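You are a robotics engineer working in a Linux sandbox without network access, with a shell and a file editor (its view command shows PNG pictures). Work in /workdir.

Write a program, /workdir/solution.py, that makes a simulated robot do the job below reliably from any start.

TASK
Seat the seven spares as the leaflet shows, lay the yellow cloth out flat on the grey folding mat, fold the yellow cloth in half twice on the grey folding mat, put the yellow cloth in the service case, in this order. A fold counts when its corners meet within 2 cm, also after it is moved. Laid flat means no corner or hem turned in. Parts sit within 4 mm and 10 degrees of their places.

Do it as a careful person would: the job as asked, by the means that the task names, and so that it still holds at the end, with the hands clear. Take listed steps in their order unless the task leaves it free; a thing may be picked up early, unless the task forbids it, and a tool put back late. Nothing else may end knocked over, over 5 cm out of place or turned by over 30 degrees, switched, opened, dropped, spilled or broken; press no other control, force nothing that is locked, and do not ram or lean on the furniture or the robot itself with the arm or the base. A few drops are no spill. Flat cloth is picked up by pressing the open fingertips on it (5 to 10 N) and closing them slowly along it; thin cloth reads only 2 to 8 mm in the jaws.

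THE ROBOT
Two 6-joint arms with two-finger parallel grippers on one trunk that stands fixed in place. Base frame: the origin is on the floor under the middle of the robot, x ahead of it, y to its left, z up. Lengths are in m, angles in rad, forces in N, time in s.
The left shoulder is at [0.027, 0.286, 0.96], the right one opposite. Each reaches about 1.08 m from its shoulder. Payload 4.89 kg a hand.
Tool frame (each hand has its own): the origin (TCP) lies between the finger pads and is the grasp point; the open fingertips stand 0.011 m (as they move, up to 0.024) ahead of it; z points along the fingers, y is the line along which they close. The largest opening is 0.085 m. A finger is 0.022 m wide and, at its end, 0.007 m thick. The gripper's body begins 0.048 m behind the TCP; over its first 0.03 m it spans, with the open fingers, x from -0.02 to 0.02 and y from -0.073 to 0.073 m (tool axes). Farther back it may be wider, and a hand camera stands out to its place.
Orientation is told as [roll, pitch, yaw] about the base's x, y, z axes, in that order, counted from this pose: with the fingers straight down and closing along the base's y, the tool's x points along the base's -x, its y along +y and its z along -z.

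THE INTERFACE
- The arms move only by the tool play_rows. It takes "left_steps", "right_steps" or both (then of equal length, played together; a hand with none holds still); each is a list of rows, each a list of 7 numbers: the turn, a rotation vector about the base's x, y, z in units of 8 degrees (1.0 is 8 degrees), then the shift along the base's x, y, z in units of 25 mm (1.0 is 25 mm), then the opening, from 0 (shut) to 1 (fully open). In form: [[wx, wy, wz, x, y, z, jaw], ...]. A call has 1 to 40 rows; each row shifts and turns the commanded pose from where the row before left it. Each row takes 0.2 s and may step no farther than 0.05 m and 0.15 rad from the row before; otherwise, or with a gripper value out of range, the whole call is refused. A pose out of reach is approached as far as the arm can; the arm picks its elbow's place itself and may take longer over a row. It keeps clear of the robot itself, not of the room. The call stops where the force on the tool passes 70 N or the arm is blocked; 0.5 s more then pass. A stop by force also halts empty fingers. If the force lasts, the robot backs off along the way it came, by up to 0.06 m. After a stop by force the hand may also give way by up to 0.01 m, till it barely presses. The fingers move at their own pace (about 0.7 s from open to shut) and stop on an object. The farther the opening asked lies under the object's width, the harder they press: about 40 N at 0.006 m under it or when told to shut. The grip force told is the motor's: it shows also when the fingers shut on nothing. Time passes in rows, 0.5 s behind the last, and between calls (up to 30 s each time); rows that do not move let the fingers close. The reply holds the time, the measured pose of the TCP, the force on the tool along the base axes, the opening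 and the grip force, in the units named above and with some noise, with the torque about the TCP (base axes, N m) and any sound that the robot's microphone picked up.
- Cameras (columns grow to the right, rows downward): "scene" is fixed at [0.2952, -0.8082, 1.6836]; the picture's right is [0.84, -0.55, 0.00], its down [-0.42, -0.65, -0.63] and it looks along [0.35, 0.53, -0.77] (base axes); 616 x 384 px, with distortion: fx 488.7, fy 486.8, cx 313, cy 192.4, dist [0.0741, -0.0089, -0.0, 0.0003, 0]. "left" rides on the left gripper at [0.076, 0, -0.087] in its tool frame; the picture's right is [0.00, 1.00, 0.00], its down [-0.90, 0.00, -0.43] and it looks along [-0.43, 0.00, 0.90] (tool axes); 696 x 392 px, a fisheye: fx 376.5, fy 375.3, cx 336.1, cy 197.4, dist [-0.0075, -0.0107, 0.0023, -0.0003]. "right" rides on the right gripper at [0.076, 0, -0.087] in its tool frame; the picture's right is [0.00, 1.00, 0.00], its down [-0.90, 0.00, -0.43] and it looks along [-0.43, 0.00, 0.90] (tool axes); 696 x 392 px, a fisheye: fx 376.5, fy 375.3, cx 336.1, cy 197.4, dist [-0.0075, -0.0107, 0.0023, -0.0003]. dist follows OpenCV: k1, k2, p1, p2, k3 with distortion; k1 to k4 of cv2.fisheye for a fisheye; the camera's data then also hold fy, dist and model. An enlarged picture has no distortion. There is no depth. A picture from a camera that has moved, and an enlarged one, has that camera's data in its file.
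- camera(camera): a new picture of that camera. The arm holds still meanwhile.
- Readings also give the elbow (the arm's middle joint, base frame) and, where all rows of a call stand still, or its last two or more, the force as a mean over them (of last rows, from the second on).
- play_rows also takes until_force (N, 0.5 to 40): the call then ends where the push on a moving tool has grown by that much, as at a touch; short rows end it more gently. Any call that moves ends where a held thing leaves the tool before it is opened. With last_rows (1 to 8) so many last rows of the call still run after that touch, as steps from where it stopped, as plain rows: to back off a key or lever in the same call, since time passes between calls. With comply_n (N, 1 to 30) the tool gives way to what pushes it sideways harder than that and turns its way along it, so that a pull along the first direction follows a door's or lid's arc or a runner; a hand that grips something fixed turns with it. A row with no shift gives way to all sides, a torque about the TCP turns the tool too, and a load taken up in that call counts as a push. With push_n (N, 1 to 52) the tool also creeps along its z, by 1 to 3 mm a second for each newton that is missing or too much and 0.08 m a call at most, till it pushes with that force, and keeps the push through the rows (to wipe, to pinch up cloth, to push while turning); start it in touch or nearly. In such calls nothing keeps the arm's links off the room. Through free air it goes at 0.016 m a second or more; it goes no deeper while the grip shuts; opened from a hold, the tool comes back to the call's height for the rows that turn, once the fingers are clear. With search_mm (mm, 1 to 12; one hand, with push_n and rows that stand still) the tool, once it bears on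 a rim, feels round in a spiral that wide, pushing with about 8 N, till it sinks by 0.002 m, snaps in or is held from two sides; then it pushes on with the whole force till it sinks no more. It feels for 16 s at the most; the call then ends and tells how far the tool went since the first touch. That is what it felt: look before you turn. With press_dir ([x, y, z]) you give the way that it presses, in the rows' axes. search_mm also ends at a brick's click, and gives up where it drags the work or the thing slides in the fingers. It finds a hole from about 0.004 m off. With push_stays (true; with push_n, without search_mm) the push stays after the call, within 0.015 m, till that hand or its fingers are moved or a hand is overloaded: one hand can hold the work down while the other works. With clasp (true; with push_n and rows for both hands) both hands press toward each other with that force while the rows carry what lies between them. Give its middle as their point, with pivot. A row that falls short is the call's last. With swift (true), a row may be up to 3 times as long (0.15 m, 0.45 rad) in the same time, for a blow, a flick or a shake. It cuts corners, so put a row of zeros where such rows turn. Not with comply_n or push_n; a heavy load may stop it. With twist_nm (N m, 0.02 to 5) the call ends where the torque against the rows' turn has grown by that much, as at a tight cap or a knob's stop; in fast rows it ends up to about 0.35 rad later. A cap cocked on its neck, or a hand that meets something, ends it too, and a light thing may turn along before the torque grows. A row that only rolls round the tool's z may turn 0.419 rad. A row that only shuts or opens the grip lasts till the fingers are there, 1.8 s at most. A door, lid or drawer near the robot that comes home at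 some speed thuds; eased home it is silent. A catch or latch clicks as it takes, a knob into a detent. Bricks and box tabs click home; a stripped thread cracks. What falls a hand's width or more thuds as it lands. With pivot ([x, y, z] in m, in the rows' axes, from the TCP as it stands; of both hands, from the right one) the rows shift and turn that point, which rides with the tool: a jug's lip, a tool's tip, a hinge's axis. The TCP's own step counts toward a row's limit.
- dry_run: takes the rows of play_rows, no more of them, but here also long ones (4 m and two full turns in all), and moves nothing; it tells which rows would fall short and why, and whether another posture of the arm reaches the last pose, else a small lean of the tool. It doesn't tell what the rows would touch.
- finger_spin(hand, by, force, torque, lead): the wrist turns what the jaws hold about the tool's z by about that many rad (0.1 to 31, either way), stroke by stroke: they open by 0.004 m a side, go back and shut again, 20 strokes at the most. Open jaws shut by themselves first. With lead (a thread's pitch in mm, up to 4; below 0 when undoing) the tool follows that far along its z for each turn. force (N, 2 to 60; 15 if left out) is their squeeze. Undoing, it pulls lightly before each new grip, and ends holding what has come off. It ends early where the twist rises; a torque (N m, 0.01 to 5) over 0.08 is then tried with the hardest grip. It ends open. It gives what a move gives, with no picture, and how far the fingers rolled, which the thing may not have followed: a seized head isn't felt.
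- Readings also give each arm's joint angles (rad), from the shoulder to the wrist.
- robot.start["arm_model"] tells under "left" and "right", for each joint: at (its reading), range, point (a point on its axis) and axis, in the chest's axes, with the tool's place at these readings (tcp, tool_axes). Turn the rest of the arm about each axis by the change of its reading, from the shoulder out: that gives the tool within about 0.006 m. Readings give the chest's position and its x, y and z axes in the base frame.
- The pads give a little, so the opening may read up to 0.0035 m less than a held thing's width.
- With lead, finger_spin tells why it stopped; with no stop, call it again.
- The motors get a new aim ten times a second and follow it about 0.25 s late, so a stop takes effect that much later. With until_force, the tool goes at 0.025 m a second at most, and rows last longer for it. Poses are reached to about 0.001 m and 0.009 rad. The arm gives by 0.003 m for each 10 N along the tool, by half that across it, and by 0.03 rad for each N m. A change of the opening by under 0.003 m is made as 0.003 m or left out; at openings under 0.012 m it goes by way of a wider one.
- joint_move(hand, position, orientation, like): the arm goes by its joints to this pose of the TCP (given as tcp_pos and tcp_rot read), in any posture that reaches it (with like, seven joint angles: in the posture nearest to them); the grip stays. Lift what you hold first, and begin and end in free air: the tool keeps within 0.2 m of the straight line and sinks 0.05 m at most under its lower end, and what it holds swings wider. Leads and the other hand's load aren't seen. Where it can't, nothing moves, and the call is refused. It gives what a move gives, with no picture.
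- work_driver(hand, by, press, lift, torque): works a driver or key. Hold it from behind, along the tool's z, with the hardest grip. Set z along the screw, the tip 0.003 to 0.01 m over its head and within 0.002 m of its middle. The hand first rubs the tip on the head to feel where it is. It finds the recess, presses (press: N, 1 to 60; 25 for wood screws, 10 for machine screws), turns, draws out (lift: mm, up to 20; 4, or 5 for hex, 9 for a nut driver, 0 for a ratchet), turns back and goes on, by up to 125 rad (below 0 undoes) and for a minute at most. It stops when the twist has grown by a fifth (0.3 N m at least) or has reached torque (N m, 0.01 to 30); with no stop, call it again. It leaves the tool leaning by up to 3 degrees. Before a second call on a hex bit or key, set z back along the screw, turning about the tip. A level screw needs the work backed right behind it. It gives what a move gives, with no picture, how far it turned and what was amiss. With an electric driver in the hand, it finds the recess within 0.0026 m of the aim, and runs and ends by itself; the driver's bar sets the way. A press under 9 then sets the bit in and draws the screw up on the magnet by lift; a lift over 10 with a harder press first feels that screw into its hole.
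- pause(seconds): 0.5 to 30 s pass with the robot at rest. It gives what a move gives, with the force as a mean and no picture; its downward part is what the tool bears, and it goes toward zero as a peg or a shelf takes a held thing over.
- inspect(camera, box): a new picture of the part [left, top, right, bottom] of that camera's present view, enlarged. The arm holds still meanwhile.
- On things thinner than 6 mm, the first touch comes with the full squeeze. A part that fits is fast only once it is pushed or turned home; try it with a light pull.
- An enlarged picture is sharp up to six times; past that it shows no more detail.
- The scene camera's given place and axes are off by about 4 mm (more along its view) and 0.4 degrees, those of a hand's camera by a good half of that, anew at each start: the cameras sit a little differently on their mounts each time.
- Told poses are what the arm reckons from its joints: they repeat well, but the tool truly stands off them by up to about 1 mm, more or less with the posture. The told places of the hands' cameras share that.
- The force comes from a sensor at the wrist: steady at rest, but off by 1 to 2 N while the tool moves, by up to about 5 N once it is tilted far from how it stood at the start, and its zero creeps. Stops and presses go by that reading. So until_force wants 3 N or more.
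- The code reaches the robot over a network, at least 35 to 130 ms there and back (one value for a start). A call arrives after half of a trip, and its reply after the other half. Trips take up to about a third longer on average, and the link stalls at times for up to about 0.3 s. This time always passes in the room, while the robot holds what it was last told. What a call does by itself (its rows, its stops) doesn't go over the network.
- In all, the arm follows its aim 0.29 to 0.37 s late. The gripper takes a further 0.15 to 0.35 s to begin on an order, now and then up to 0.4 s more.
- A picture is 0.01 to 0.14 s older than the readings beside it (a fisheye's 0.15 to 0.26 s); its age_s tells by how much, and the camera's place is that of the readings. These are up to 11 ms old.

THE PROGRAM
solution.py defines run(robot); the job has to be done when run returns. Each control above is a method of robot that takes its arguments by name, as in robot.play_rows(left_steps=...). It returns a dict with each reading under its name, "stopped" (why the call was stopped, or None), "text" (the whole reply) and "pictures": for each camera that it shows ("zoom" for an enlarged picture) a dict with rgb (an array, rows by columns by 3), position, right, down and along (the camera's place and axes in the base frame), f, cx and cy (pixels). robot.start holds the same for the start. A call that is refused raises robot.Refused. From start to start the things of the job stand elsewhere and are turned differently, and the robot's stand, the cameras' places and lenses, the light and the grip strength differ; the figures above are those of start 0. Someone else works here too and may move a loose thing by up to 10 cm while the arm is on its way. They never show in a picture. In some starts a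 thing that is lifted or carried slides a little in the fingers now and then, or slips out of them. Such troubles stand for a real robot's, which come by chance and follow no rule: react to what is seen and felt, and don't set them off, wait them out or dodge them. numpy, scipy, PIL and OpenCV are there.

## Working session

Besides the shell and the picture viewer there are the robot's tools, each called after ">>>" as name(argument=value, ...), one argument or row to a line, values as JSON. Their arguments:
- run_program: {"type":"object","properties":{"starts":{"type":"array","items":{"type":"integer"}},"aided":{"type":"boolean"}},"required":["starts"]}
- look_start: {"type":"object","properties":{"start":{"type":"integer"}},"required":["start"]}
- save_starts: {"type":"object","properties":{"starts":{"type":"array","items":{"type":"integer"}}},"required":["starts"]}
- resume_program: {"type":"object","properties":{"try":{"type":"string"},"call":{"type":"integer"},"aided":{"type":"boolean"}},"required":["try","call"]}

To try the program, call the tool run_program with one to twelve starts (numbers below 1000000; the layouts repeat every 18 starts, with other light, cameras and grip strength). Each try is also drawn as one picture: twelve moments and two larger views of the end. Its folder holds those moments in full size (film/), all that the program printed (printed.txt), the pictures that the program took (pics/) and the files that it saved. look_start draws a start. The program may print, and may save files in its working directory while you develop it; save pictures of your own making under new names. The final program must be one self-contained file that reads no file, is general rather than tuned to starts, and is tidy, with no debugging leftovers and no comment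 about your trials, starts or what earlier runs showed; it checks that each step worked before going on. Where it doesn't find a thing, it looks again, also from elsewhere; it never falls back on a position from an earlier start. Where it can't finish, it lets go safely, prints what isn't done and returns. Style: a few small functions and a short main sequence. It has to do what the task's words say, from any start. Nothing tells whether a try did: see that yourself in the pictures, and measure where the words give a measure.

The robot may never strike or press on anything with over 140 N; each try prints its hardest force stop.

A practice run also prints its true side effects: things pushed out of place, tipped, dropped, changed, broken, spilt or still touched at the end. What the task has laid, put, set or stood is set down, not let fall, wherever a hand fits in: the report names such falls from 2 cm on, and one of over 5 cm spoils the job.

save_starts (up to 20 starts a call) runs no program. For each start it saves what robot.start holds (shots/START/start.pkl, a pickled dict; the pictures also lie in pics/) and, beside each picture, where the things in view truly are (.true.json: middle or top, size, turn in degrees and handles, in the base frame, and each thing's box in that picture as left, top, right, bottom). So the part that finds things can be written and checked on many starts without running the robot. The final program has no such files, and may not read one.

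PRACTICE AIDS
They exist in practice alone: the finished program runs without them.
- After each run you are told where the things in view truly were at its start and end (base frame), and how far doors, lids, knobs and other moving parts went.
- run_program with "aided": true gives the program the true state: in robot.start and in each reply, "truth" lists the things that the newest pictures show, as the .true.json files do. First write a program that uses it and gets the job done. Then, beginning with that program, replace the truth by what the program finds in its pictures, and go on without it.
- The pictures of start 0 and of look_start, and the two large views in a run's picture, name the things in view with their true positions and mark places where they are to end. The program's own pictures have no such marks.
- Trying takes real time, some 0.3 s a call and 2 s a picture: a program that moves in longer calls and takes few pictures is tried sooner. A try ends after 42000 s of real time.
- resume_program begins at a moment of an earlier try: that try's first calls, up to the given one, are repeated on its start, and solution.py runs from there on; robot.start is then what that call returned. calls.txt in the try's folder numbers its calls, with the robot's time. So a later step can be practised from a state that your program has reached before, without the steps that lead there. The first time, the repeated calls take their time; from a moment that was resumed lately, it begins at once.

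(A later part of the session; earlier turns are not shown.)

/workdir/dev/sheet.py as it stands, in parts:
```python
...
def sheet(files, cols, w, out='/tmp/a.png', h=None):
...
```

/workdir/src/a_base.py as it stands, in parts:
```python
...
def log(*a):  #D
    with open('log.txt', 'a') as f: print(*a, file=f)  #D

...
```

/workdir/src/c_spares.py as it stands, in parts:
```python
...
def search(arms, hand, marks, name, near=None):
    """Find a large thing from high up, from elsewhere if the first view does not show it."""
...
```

View /tmp/a.png

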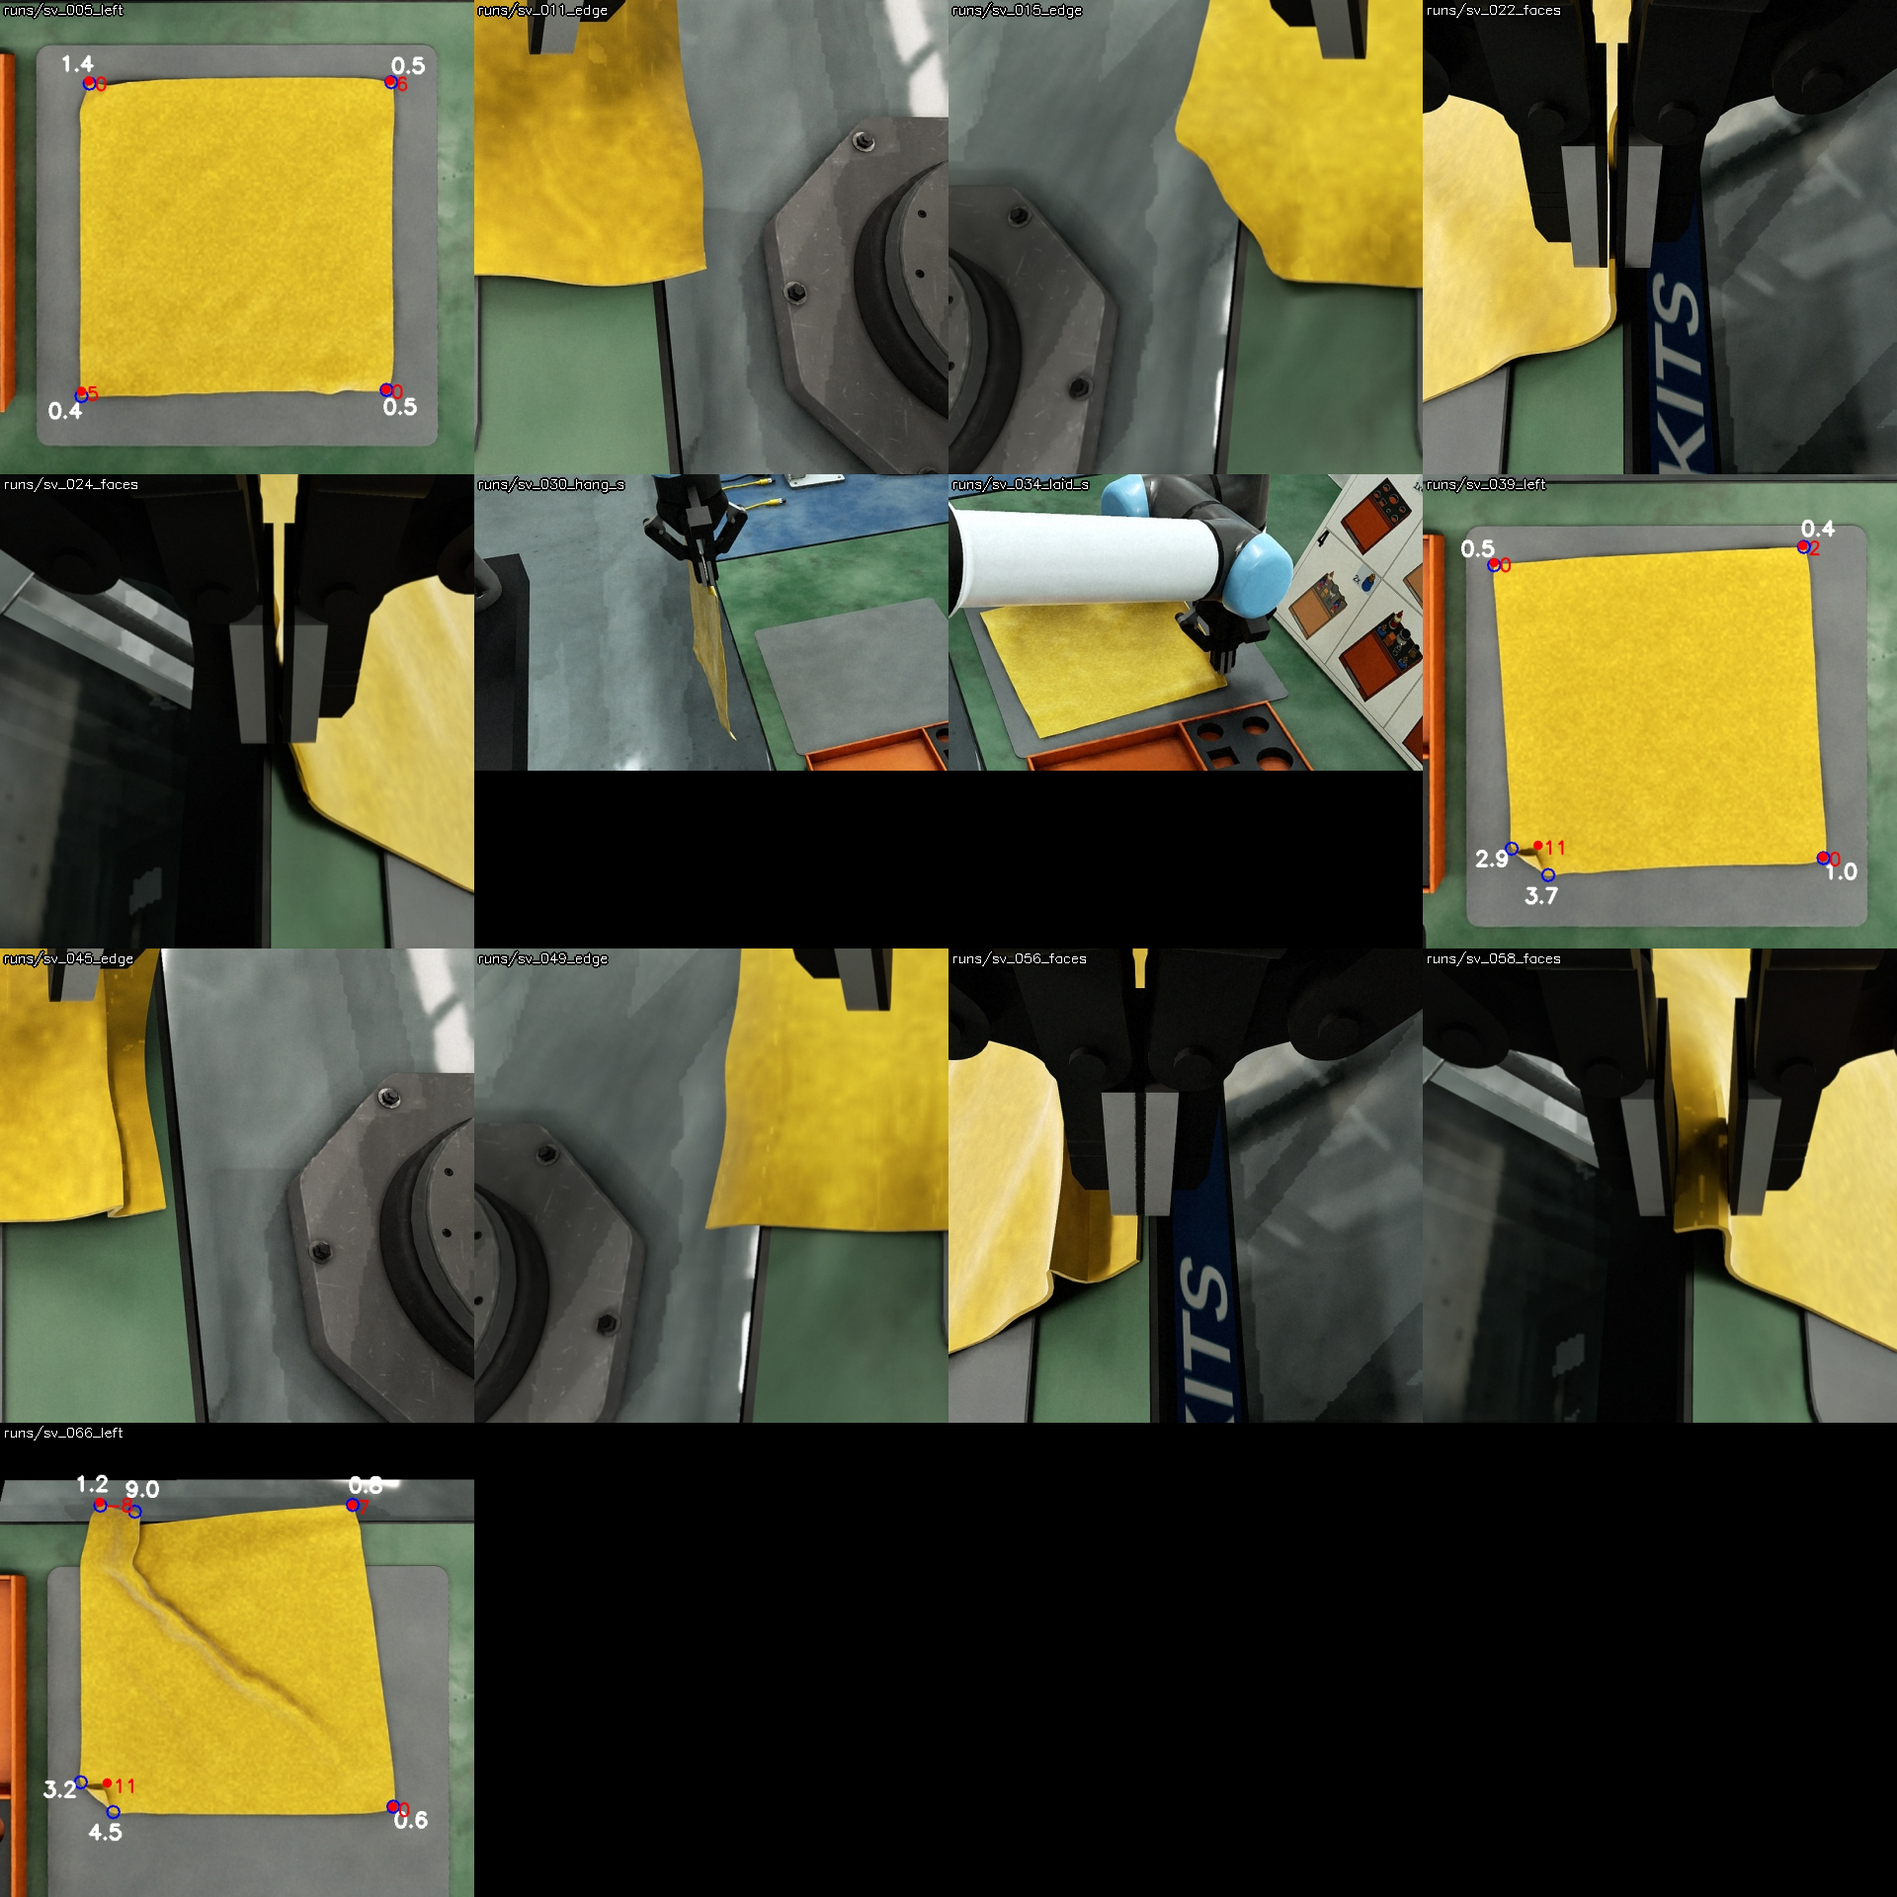

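```bash
cd /workdir; cat dev/stack.py; python3 dev/stack.py 087 | cut -c1-220; ls dev
```

```text
"""per-layer corner offsets after FOLD1 / FOLD2 / STOW: (along, lateral, z) in mm"""
import sys, glob, re, numpy as np
def corners_before(L, i):
    for l in L[i::-1]:
        m = re.search(r'(\[\[.*\]\])', l)
        if m and l.startswith('   cloth'): return np.array(eval(m.group(1))) * 1000
for run in sys.argv[1:]:
  for r in sorted(glob.glob('runs/%s_start*' % run)):
    try: L = open(r + '/log.txt').read().split('\n')
    except: continue
    order = None
    for i, l in enumerate(L):
        tag = l.split(' ')[0]
        if tag not in ('FLAT', 'FOLD1', 'FOLD2', 'STOW', 'START', 'FIX'): continue
        C = corners_before(L, i)
        if C is None: continue
        d = np.linalg.norm(C[:, None] - C, axis=-1)
        if tag == 'FLAT' or (tag == 'START' and np.sort(d[0])[1] > 150):
            # fold 1: right half (y small) ends at the bottom or top?
            m = C.mean(0); k = {n: int(np.argmax((C - m)[:, :2] @ v)) for n, v in dict(nl=(-1, 1), nr=(-1, -1), fl=(1, 1), fr=(1, -1)).items()}
            flat = k; print(r[5:], 'flat z', {n: int(C[j, 2] - 743) for n, j in k.items()})
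            order = None; continue
        if tag == 'FOLD1' or (tag == 'START' and d.max() > 150):
            left = np.argsort(-C[:, 1])[:2]; right = np.argsort(-C[:, 1])[2:]
            # the flat cloth's left half ends as the bottom layer
            try: bot = {flat['nl'], flat['fl']}
            except NameError: bot = {left[C[left, 2].argmin()], right[C[right, 2].argmin()]}
            lb = [j for j in left if j in bot]; rb = [j for j in right if j in bot]
            if len(lb) != 1 or len(rb) != 1: print('  ??', C); continue
            lb, rb = lb[0], rb[0]; lt = [j for j in left if j != lb][0]; rt = [j for j in right if j != rb][0]
            order = [lt, lb, rb, rt]
            print('   f1  left top-bot', (C[lt] - C[lb])[:2].round().astype(int), 'z', int(C[lb, 2] - 743), int(C[lt, 2] - 743), '  right top-bot', (C[rt] - C[rb])[:2].round().astype(int), 'z', int(C[rb, 2] - 743), int(C[rt, 2] - 743))
            continue
        if order is None: order = list(np.argsort(C[:, 2]))
        if tag in ('STOW', 'FIX') and 87 < int(run) < 95: C = np.c_[C[:, 1], -C[:, 0], C[:, 2]]
        m = C[order[1:3]].mean(0); z0 = 745 if tag == 'STOW' else 743
        print('   %-5s' % tag, ' '.join('L%d(%3d,%3d,z%2d)' % (n + 1, *(C[j] - m)[:2].round(), C[j, 2] - z0) for n, j in enumerate(order)), 'max %d (%d)' % (d.max(), np.linalg.norm((C[:, None] - C)[..., :2], axis=-1).max()))
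087_start54 flat z {'nl': 0, 'nr': 1, 'fl': 5, 'fr': 5}
   f1  left top-bot [-2 -1] z 4 12   right top-bot [0 3] z 2 4
   FOLD2 L1(-10, -2,z 0) L2(  0, -2,z 3) L3(  0,  2,z 8) L4(-16, 10,z 6) max 20 (20)
   STOW  L1(-11,  2,z 0) L2(  1, -2,z 3) L3( -1,  2,z 7) L4(-13,  6,z 8) max 17 (16)
087_start55 flat z {'nl': 3, 'nr': 4, 'fl': 5, 'fr': 8}
   f1  left top-bot [ 0 -1] z 1 13   right top-bot [1 5] z 3 11
   FOLD2 L1(-12,  1,z 0) L2( -2, -1,z 0) L3(  2,  1,z 5) L4( -8, -2,z12) max 14 (14)
   STOW  L1(-13,  4,z 0) L2( -2,  0,z 0) L3(  2,  0,z 6) L4(-10,-10,z12) max 18 (15)
087_start56 flat z {'nl': 0, 'nr': 2, 'fl': 5, 'fr': 6}
   f1  left top-bot [1 0] z 2 13   right top-bot [ 0 -1] z 3 7
   FOLD2 L1( -9,  5,z 0) L2(  0,  2,z 6) L3(  0, -2,z 8) L4( -3, -1,z14) max 16 (11)
   STOW  L1(-11, 12,z 0) L2(  1,  0,z 4) L3( -1,  0,z 6) L4( -2,  2,z14) max 19 (16)
087_start57 flat z {'nl': 0, 'nr': 0, 'fl': 4, 'fr': 4}
   f1  left top-bot [ 0 -1] z 0 9   right top-bot [-4  2] z 0 2
   FOLD2 L1(-12, -1,z 0) L2( -2, -2,z 2) L3(  2,  2,z 3) L4( -6, -2,z 5) max 14 (14)
   STOW  L1(-12,  2,z 0) L2( -1, -2,z 2) L3(  1,  2,z 3) L4(-11,  4,z 4) max 13 (13)
087_start59 flat z {'nl': 0, 'nr': 1, 'fl': 0, 'fr': 5}
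   f1  left top-bot [0 6] z 2 8   right top-bot [-2  5] z 7 7
   FOLD2 L1( -6,  0,z 0) L2(  0, -2,z 1) L3(  0,  2,z11) L4(-10,  2,z 9) max 13 (10)
   STOW  L1( -6,  1,z 0) L2(  0, -1,z 1) L3(  0,  1,z11) L4(-10,  2,z10) max 13 (10)
087_start61 flat z {'nl': 7, 'nr': 0, 'fl': 5, 'fr': 6}
   f1  left top-bot [-1  1] z 0 12   right top-bot [-3  6] z 0 2
   FOLD2 L1(-12,  0,z 0) L2(  0, -4,z 1) L3(  0,  4,z 1) L4(-18,-15,z 6) max 26 (26)
   STOW  L1(-12,  6,z 0) L2(  0, -2,z 2) L3(  0,  2,z 3) L4(-18,-16,z 6) max 25 (25)
087_start62 flat z {'nl': 3, 'nr': 0, 'fl': 5, 'fr': 4}
   f1  left top-bot [-9  5] z 0 6   right top-bot [ 0 12] z 6 2
   FOLD2 L1(-18,  0,z 0) L2(-14,  4,z 1) L3( 14, -4,z 3) L4(-10, -8,z 3) max 33 (33)
   STOW  L1(-20,  1,z 0) L2(-14,  2,z 1) L3( 14, -2,z 4) L4(-10, -8,z 4) max 34 (34)
087_start64 flat z {'nl': 0, 'nr': 0, 'fl': 10, 'fr': 0}
   f1  left top-bot [-2 -1] z 0 6   right top-bot [ 1 -2] z 8 10
   FOLD2 L1(-13,  0,z 0) L2( -1,  0,z10) L3(  1,  0,z16) L4( -4,  4,z15) max 21 (14)
   STOW  L1(-14,  7,z 0) L2( -2, -1,z10) L3(  2,  1,z14) L4( -6,  5,z13) max 22 (17)
087_start67 flat z {'nl': 0, 'nr': 0, 'fl': 6, 'fr': 4}
   f1  left top-bot [0 0] z 0 5   right top-bot [ 3 -2] z 7 9
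   FOLD2 L1(-18,  8,z 2) L2(  0,  0,z 0) L3(  0,  0,z11) L4( -6,  2,z12) max 21 (19)
   STOW  L1(-18, 10,z 3) L2(  1,  0,z 0) L3( -1,  0,z12) L4( -3, -6,z12) max 24 (22)
087_start68 flat z {'nl': 0, 'nr': 6, 'fl': 0, 'fr': 0}
   f1  left top-bot [1 6] z 0 0   right top-bot [3 3] z 11 11
   FOLD2 L1( -8,  6,z 0) L2(  2,  0,z 3) L3( -2,  0,z21) L4(-10,  4,z16) max 22 (11)
   STOW  L1( -5,  6,z 0) L2(  1,  2,z 4) L3( -1, -2,z19) L4( -8,  4,z17) max 20 (9)
087_start71 flat z {'nl': 0, 'nr': 0, 'fl': 0, 'fr': 8}
   f1  left top-bot [7 3] z 1 6   right top-bot [-8 23] z 8 2
   FOLD2 L1(-34, 14,z 0) L2(-18, 10,z 7) L3( 18,-10,z 8) L4(-24,-18,z10) max 58 (58)
   STOW  L1(-44, 42,z12) L2(-38, 38,z18) L3( 38,-38,z20) L4(  2,-52,z 6) max 115 (115)
cal0.py
cal1.py
col.py
corner.py
e1.py
e2.py
e3.py
e4.py
e5.py
e6.py
e7.py
e8.py
e9.py
env.py
flat1.py
flat2.py
hang.py
lib0.py
lib1.py
lib2.py
pin.py
prof.py
rim.py
see.py
sheet.py
sl.py
sp.py
stack.py
stages.py
state.py
sum.py
t1.py
t10.py
t11.py
t2.py
t3.py
t4.py
t5.py
t6.py
t7.py
t8.py
t9.py
tail.py
tops.py
vis0.py
zs.py
```

```bash
cd /workdir; for d in runs/087_*; do echo "== $d"; grep -E "^(FLAT|FOLD|STOW|not done)|GAPS|laid +left|trailed|  hem |visit" $d/log.txt | awk '{ if ($0 ~ /laid/) printf "lay(%s) ", $2; else if ($0 ~ /trailed/) printf "trail "; else if ($0 ~ /visit/) printf "v "; else if ($0 ~ /hem/) printf "hem "; else if ($0 ~ /GAPS/) {sub(/2d.*z/,"z"); print $0} else printf "%s ", $1}' | cut -c1-200; done
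```

```text
== runs/087_start54
trail trail trail trail trail lay(292s(1137)) lay(338s(1296)) v v hem lay(411s(1470)) v v v v v v hem lay(535s(1679)) v v v v v FLAT    GAPS [269, 275, 269, 272, 384, 383] z [5. 5. 1. 0.] 0.98
FOLD1    GAPS [8, 4, 271, 275, 272, 274] z [ 4. 12.  4.  2.] 0.51
   GAPS [12, 2, 234, 242, 241, 235] z [ 3. 13.  3.  2.] 0.47
FOLD2    GAPS [11, 18, 15, 6, 20, 13] z [3. 0. 6. 8.] 0.27
STOW    GAPS [13, 13, 10, 7, 17, 12] z [ 5.  2. 10.  9.] 0.26
not 
== runs/087_start55
trail trail trail trail lay(263s() hem lay(310s(1105)) v v v v v v FLAT    GAPS [273, 270, 267, 268, 380, 382] z [3. 5. 8. 4.] 0.97
FOLD1    GAPS [274, 268, 12, 9, 273, 269] z [ 3.  1. 13. 11.] 0.5
   GAPS [241, 227, 13, 13, 238, 230] z [ 0.  1. 14.  6.] 0.47
FOLD2    GAPS [6, 13, 11, 12, 15, 13] z [ 5.  0.  0. 12.] 0.27
STOW    GAPS [7, 19, 12, 16, 17, 18] z [ 8.  2.  2. 14.] 0.26
== runs/087_start56
trail lay(124s() hem lay(169s() v v v v v hem lay(280s() v v v v hem lay(380s(1213)) v v v v v v v FLAT    GAPS [272, 270, 269, 270, 382, 383] z [2. 6. 5. 0.] 0.97
FOLD1    GAPS [272, 271, 11, 4, 272, 271] z [ 7. 13.  2.  3.] 0.5
   GAPS [233, 239, 13, 2, 239, 233] z [ 6. 12.  1.  4.] 0.47
FOLD2    GAPS [16, 4, 11, 7, 9, 14] z [14.  0.  6.  8.] 0.26
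STOW    GAPS [19, 3, 17, 9, 11, 17] z [16.  2.  6.  8.] 0.25
== runs/087_start57
trail trail lay(164s() hem lay(203s() v v v v v FLAT    GAPS [274, 271, 262, 268, 379, 382] z [0. 4. 4. 0.] 0.96
FOLD1    GAPS [274, 271, 9, 5, 273, 272] z [0. 0. 9. 2.] 0.51
   GAPS [239, 232, 11, 5, 236, 235] z [ 0.  0. 10.  2.] 0.47
FOLD2    GAPS [5, 8, 11, 9, 15, 6] z [3. 2. 0. 5.] 0.27
STOW    GAPS [5, 5, 12, 12, 13, 12] z [5. 4. 2. 6.] 0.26
not 
== runs/087_start58
trail lay(127s() lay(165s() lay(202s() trail trail trail trail lay(390s(1480)) lay(425s(1581)) hem lay(466s(1684)) v v v v v v hem lay(590s(1935)) v v v hem lay(677s(2119)) lay(done) 
== runs/087_start59
trail trail lay(163s() v hem lay(226s() v v v FLAT    GAPS [271, 267, 271, 273, 387, 379] z [0. 1. 5. 0.] 0.99
FOLD1    GAPS [5, 8, 274, 273, 279, 268] z [7. 7. 8. 2.] 0.51
   GAPS [9, 7, 230, 236, 239, 227] z [8. 6. 8. 2.] 0.48
FOLD2    GAPS [9, 8, 10, 11, 13, 13] z [11.  9.  0.  1.] 0.27
STOW    GAPS [9, 6, 11, 10, 12, 14] z [13. 12.  2.  3.] 0.26
not 
== runs/087_start61
trail lay(129s() hem lay(174s() v v v v FLAT    GAPS [272, 272, 267, 269, 383, 380] z [6. 0. 7. 5.] 0.99
FOLD1    GAPS [269, 274, 7, 12, 275, 268] z [12.  2.  0.  0.] 0.51
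   GAPS [230, 246, 10, 13, 238, 238] z [10.  2.  0.  0.] 0.48
FOLD2    GAPS [18, 8, 27, 13, 12, 23] z [0. 6. 1. 1.] 0.28
STOW    GAPS [23, 3, 26, 14, 14, 23] z [2. 8. 5. 4.] 0.26
== runs/087_start62
trail trail lay(171s() trail lay(232s() hem lay(275s(1105)) v hem lay(342s(1277)) v v v hem lay(428s(1469)) v v v FLAT    GAPS [273, 267, 272, 272, 382, 385] z [3. 0. 4. 5.] 0.97
FOLD1    GAPS [13, 12, 268, 275, 280, 263] z [6. 2. 6. 0.] 0.5
   GAPS [13, 14, 231, 235, 244, 222] z [5. 2. 5. 0.] 0.46
FOLD2    GAPS [24, 5, 12, 30, 33, 12] z [3. 3. 0. 1.] 0.27
STOW    GAPS [25, 5, 14, 29, 34, 12] z [6. 6. 2. 3.] 0.27
not 
== runs/087_start64
trail trail trail trail trail trail lay(339s(1205)) lay(386s(1373)) v v v v v v FLAT    GAPS [272, 262, 267, 271, 384, 374] z [ 0.  0. 10.  0.] 0.97
FOLD1    GAPS [3, 6, 273, 274, 275, 272] z [10.  8.  0.  6.] 0.5
   GAPS [3, 8, 237, 234, 239, 232] z [6. 4. 0. 6.] 0.48
FOLD2    GAPS [6, 16, 6, 18, 7, 21] z [15. 16. 10.  0.] 0.26
STOW    GAPS [8, 18, 5, 16, 8, 22] z [15. 16. 12.  2.] 0.25
== runs/087_start67
trail lay(121s() hem lay(162s() v v v v v FLAT    GAPS [271, 268, 268, 268, 385, 375] z [0. 4. 6. 0.] 0.98
FOLD1    GAPS [273, 271, 5, 4, 273, 271] z [9. 5. 0. 7.] 0.49
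   GAPS [234, 240, 8, 3, 239, 235] z [9. 6. 0. 7.] 0.48
FOLD2    GAPS [16, 11, 20, 6, 14, 21] z [12.  2.  0. 11.] 0.27
STOW    GAPS [24, 12, 22, 7, 14, 22] z [14.  5.  2. 14.] 0.27
== runs/087_start68
trail trail trail lay(235s() hem lay(282s(1054)) v v v FLAT    GAPS [266, 268, 271, 271, 384, 377] z [0. 0. 0. 6.] 0.98
FOLD1    GAPS [6, 4, 270, 273, 276, 267] z [ 0.  0. 11. 11.] 0.5
   GAPS [4, 12, 237, 230, 240, 227] z [ 1.  0. 11. 10.] 0.46
FOLD2    GAPS [11, 10, 18, 16, 23, 17] z [ 0.  3. 21. 16.] 0.27
STOW    GAPS [8, 9, 15, 17, 21, 16] z [ 2.  6. 21. 19.] 0.26
== runs/087_start71
trail trail lay(157s() lay(224s() hem lay(267s() v v v FLAT    GAPS [271, 268, 270, 264, 378, 381] z [0. 0. 8. 0.] 0.98
FOLD1    GAPS [271, 251, 9, 25, 274, 248] z [8. 1. 6. 2.] 0.51
   GAPS [232, 211, 11, 24, 230, 212] z [11.  3.  6.  2.] 0.46
FOLD2    GAPS [43, 34, 18, 43, 59, 29] z [ 8.  7.  0. 10.] 0.28
STOW    GAPS [108, 106, 10, 42, 116, 99] z [22. 20. 14.  8.] 0.31
not 
```

```bash
cd /workdir; cat dev/sheet.py dev/tops.py dev/stages.py; cat > dev/firstlay.py <<'E'
"""the top view after the first (or n-th) lay of each start"""
import sys, glob, re, subprocess
files=[]
nth=int(sys.argv[1])
for run in sys.argv[2:]:
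  for r in sorted(glob.glob('runs/%s_start*' % run)):
    L=open(r+'/log.txt').read().split('\n')
    k=[i for i,l in enumerate(L) if re.search(r'laid +left',l)]
    if len(k)<=nth: continue
    for l in L[k[nth]:]:
        if l.startswith('   cloth'):
            n=int(l.split()[1]); files+=glob.glob(r+'/sv_%03d_*t.jpg'%n); break
print(len(files))
subprocess.run(['python3','dev/sheet.py','6','330']+files)
E
python3 dev/firstlay.py 0 087 095
```

```text
import sys, cv2, numpy as np, glob, os
def sheet(files, cols, w, out='/tmp/a.png', h=None):
    ims = []
    for f in files:
        im = cv2.imread(f) if isinstance(f, str) else f
        s = w / im.shape[1]
        if h: s = min(s, h / im.shape[0])
        im = cv2.resize(im, None, fx=s, fy=s, interpolation=cv2.INTER_AREA if s < 1 else cv2.INTER_CUBIC)
        if isinstance(f, str):
            t = '/'.join(f.split('/')[-3::2])[:-4] if f.count('/') > 1 else f
            cv2.putText(im, t, (3, 14), 0, 0.45, (0, 0, 0), 3); cv2.putText(im, t, (3, 14), 0, 0.45, (255, 255, 255), 1)
        ims.append(im)
    rows = []
    for i in range(0, len(ims), cols):
        r = ims[i:i + cols]; H = max(x.shape[0] for x in r)
        row = np.zeros((H, w * cols, 3), np.uint8)
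        for j, x in enumerate(r): row[:x.shape[0], j * w:j * w + min(w, x.shape[1])] = x[:, :w]
        rows.append(row)
    cv2.imwrite(out, np.vstack(rows))
if __name__ == '__main__':
    sheet(sys.argv[3:], int(sys.argv[1]), int(sys.argv[2]))
import sys, glob, cv2, numpy as np
sys.path.insert(0,'dev'); from sheet import sheet
run, size = sys.argv[1], int(sys.argv[2]); ims=[]
for a in sys.argv[3:]:
    s, *r = a.split(':'); lo, hi = (int(r[0]), int(r[1])) if r else (0, 9999)
    for x in sorted(glob.glob('runs/%s_start%s/sv_*_left.jpg'%(run,s))+glob.glob('runs/%s_start%s/sv_*_right.jpg'%(run,s))):
        n=int(x.split('sv_')[1][:3])
        if lo<=n<=hi:
            im=cv2.resize(cv2.imread(x),(size,size),interpolation=cv2.INTER_AREA); cv2.putText(im,'%s:%d'%(s,n),(3,18),0,0.6,(255,255,255),2); ims.append(im)
sheet(ims,1800//size,size)
import sys, glob, re, cv2, numpy as np
sys.path.insert(0,'dev'); from sheet import sheet
run, size = sys.argv[1], int(sys.argv[2]); ims=[]
for s in sys.argv[3:]:
    r='runs/%s_start%s'%(run,s); L=open(r+'/log.txt').read().split('\n')
    tops=sorted(glob.glob(r+'/sv_*_left.jpg')+glob.glob(r+'/sv_*_right.jpg'), key=lambda x:int(x.split('sv_')[1].split('_')[0]))
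    num=lambda x:int(x.split('sv_')[1].split('_')[0])
    row=[]
    for tag in 'FLAT','FOLD1','FOLD2','STOW':
        l=[l for l in L if l.startswith(tag)]
        if not l: row.append(np.zeros((size,size,3),np.uint8)); continue
        n=int(l[0].split()[-2]); x=[t for t in tops if num(t)<=n][-1]
        im=cv2.imread(x)
        if tag in('FOLD2','STOW'): im=im[150:550,150:550]
        im=cv2.resize(im,(size,size),interpolation=cv2.INTER_AREA); cv2.putText(im,'%s %s:%d'%(tag,s,n),(3,18),0,0.6,(255,255,255),2); row.append(im)
    ims+=row
sheet(ims,4,size)
24
```

View /tmp/a.png

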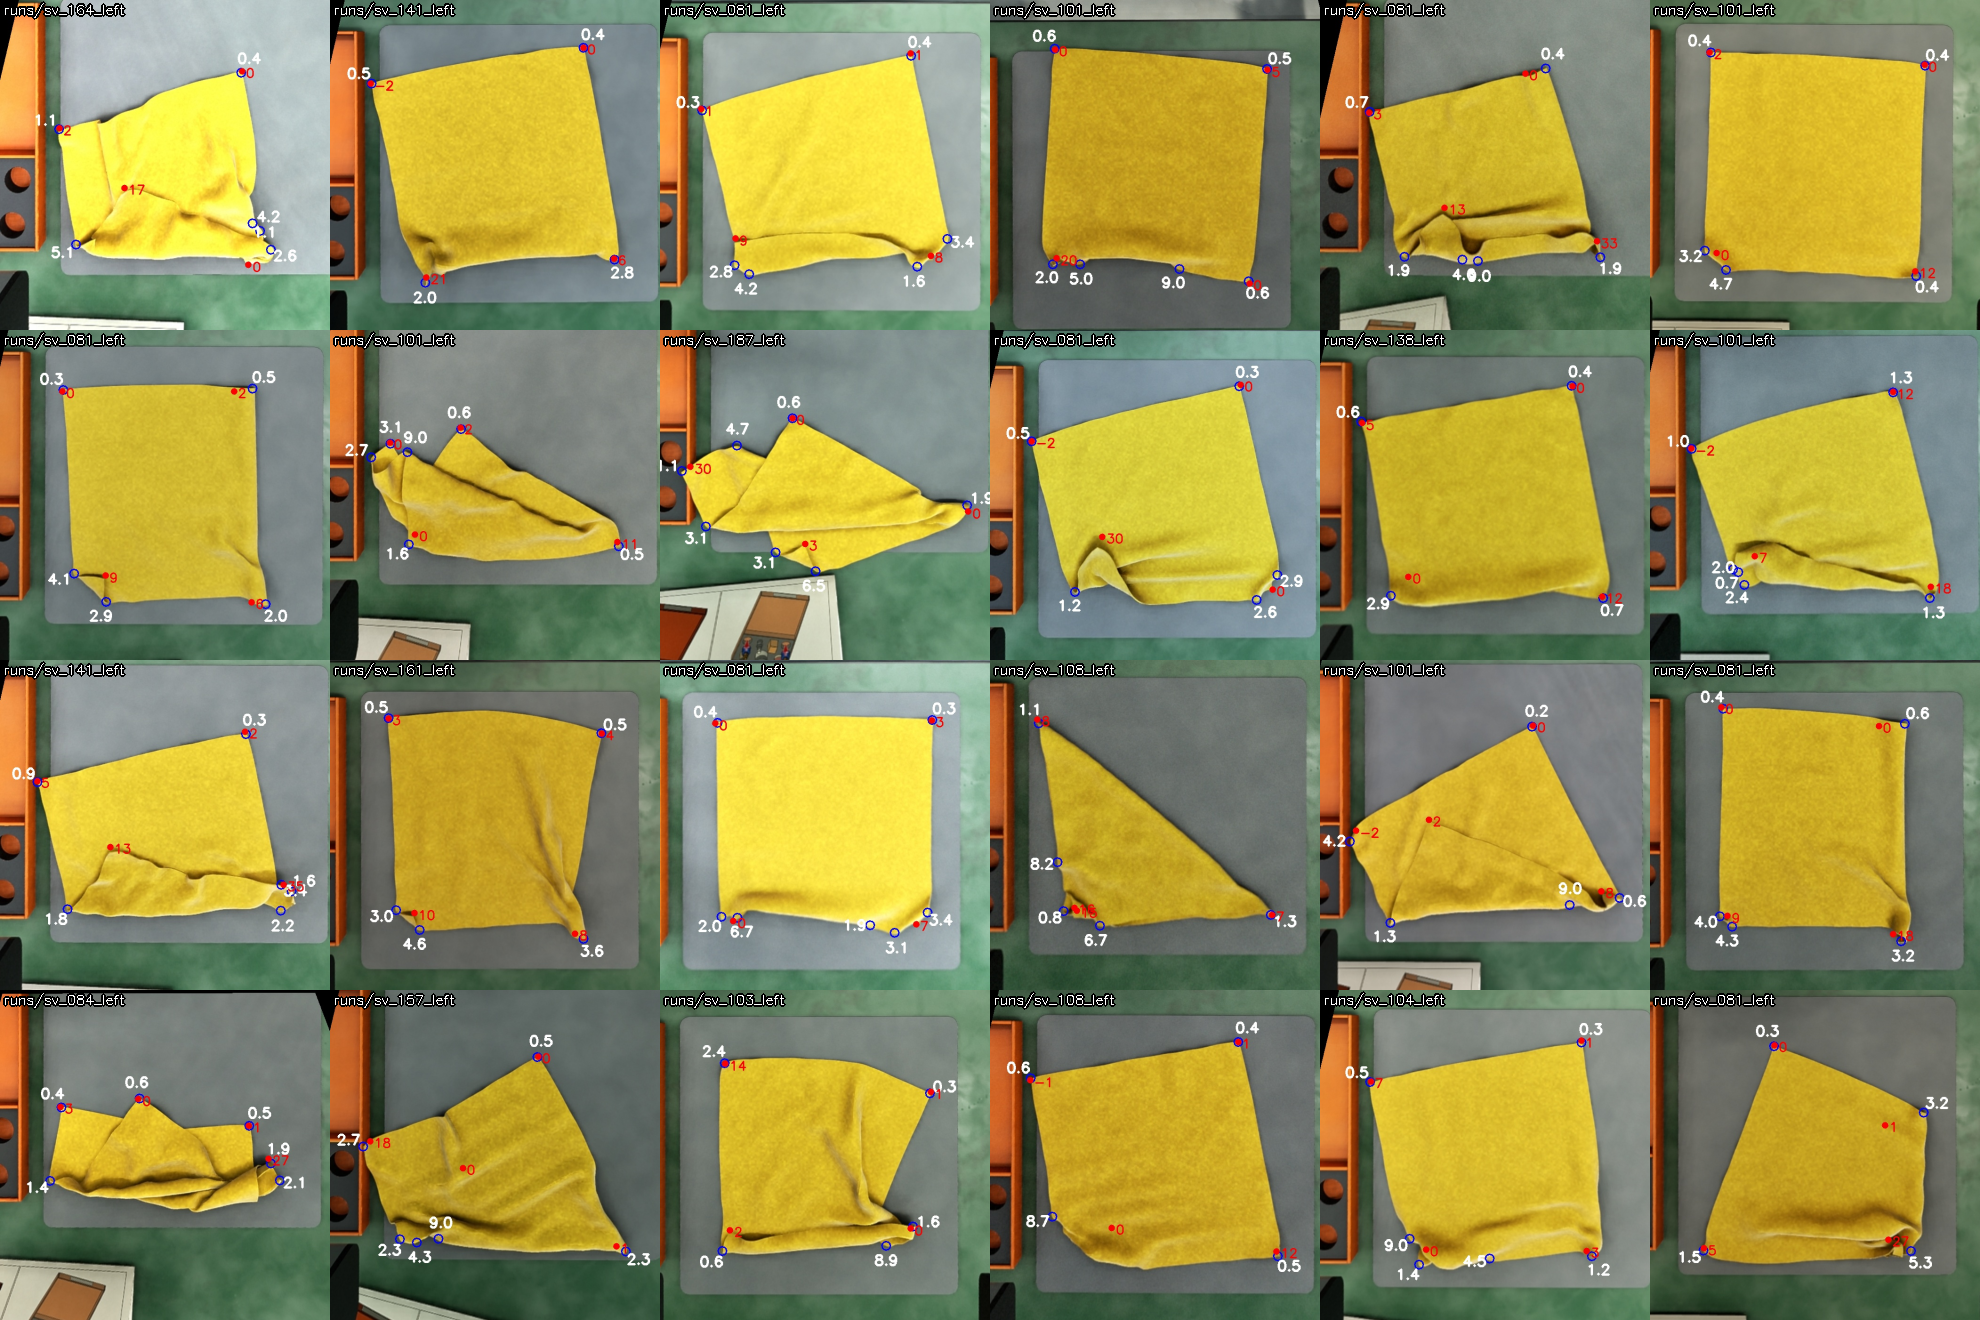

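```bash
cd /workdir; cat runs/0{87,95}_*/log.txt | grep heights | python3 -c "
import sys,numpy as np
R=np.array([t for l in sys.stdin for t in eval(l.split('heights')[1].replace('np.int64','').replace('np.float64',''))])
R=R[R[:,2]<8]
for t in range(-1,22):
    m=R[R[:,1]==t][:,0]
    if len(m): print(t,len(m),np.percentile(m,[0,25,50,75,100]))
"; cat show.sh; cat dev/env.py; cat dev/state.py
```

```text
0 66 [-5. -2. -1.  0.  6.]
1 9 [-1. -1.  0.  1.  4.]
2 6 [-1.   -0.75  0.    0.75  9.  ]
3 10 [0. 1. 1. 2. 3.]
4 15 [0. 2. 2. 3. 6.]
5 22 [2. 2. 3. 4. 4.]
6 11 [2.  3.5 4.  4.5 5. ]
7 7 [3. 3. 5. 5. 7.]
8 7 [4.  4.5 5.  6.  7. ]
9 3 [6.  6.5 7.  7.5 8. ]
10 5 [6. 6. 6. 8. 8.]
11 3 [8.  8.5 9.  9.  9. ]
12 5 [ 8. 10. 10. 10. 12.]
13 6 [ 2.    7.75 10.   10.75 12.  ]
14 1 [12. 12. 12. 12. 12.]
15 2 [12. 12. 12. 12. 12.]
17 1 [11. 11. 11. 11. 11.]
18 1 [12. 12. 12. 12. 12.]
#!/bin/bash
cd /workdir; R=$(ls -d runs/0* | tail -1); echo $R; cut -c1-${3:-180} $R/log.txt; python3 dev/sheet.py ${1:-4} ${2:-450} $(ls $R/sv_*.jpg)
import sys, glob, pickle, json, re, cv2, numpy as np
sys.path.insert(0,'dev'); from sheet import sheet
_src=''.join(open('src/'+f).read() for f in ('a_base.py','b_see.py','c_spares.py','d_see.py')).replace("with open('log.txt', 'a') as f: print(*a, file=f)", 'pass')
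exec(_src)
def scene_of(r):
    m=pickle.load(open(r+'/scene.pkl','rb')); return SimpleNamespace(mat=m[0],leaflet=m[1],case=m[2],loose=[],filled=7), m[3]
def pic_of(r,n,mount):
    j=json.load(open(r+'/pics/%03d_zoom.json'%n)); p={k:np.array(v) if isinstance(v,list) else v for k,v in j.items()}
    p['rgb']=cv2.imread(r+'/pics/%03d_zoom.png'%n)[...,::-1]; return trued(p,mount)
def zooms(r): return sorted(int(x.split('/')[-1][:3]) for x in glob.glob(r+'/pics/*_zoom.json'))
import pickle, sys, glob, numpy as np
S={}
for run in sys.argv[1:]:
  for r in glob.glob('runs/%s_start*/scene.pkl'%run):
    m = pickle.load(open(r, 'rb')); f=lambda a: np.round(a,5).tolist()
    S[int(r.split('start')[1].split('/')[0])]=(f(m[0]), f(m[1]), f(m[2]), {h: f(v) for h, v in m[3].items()})
open('src/state.py', 'w').write('\nSTATE = %r\n' % (S,))
```

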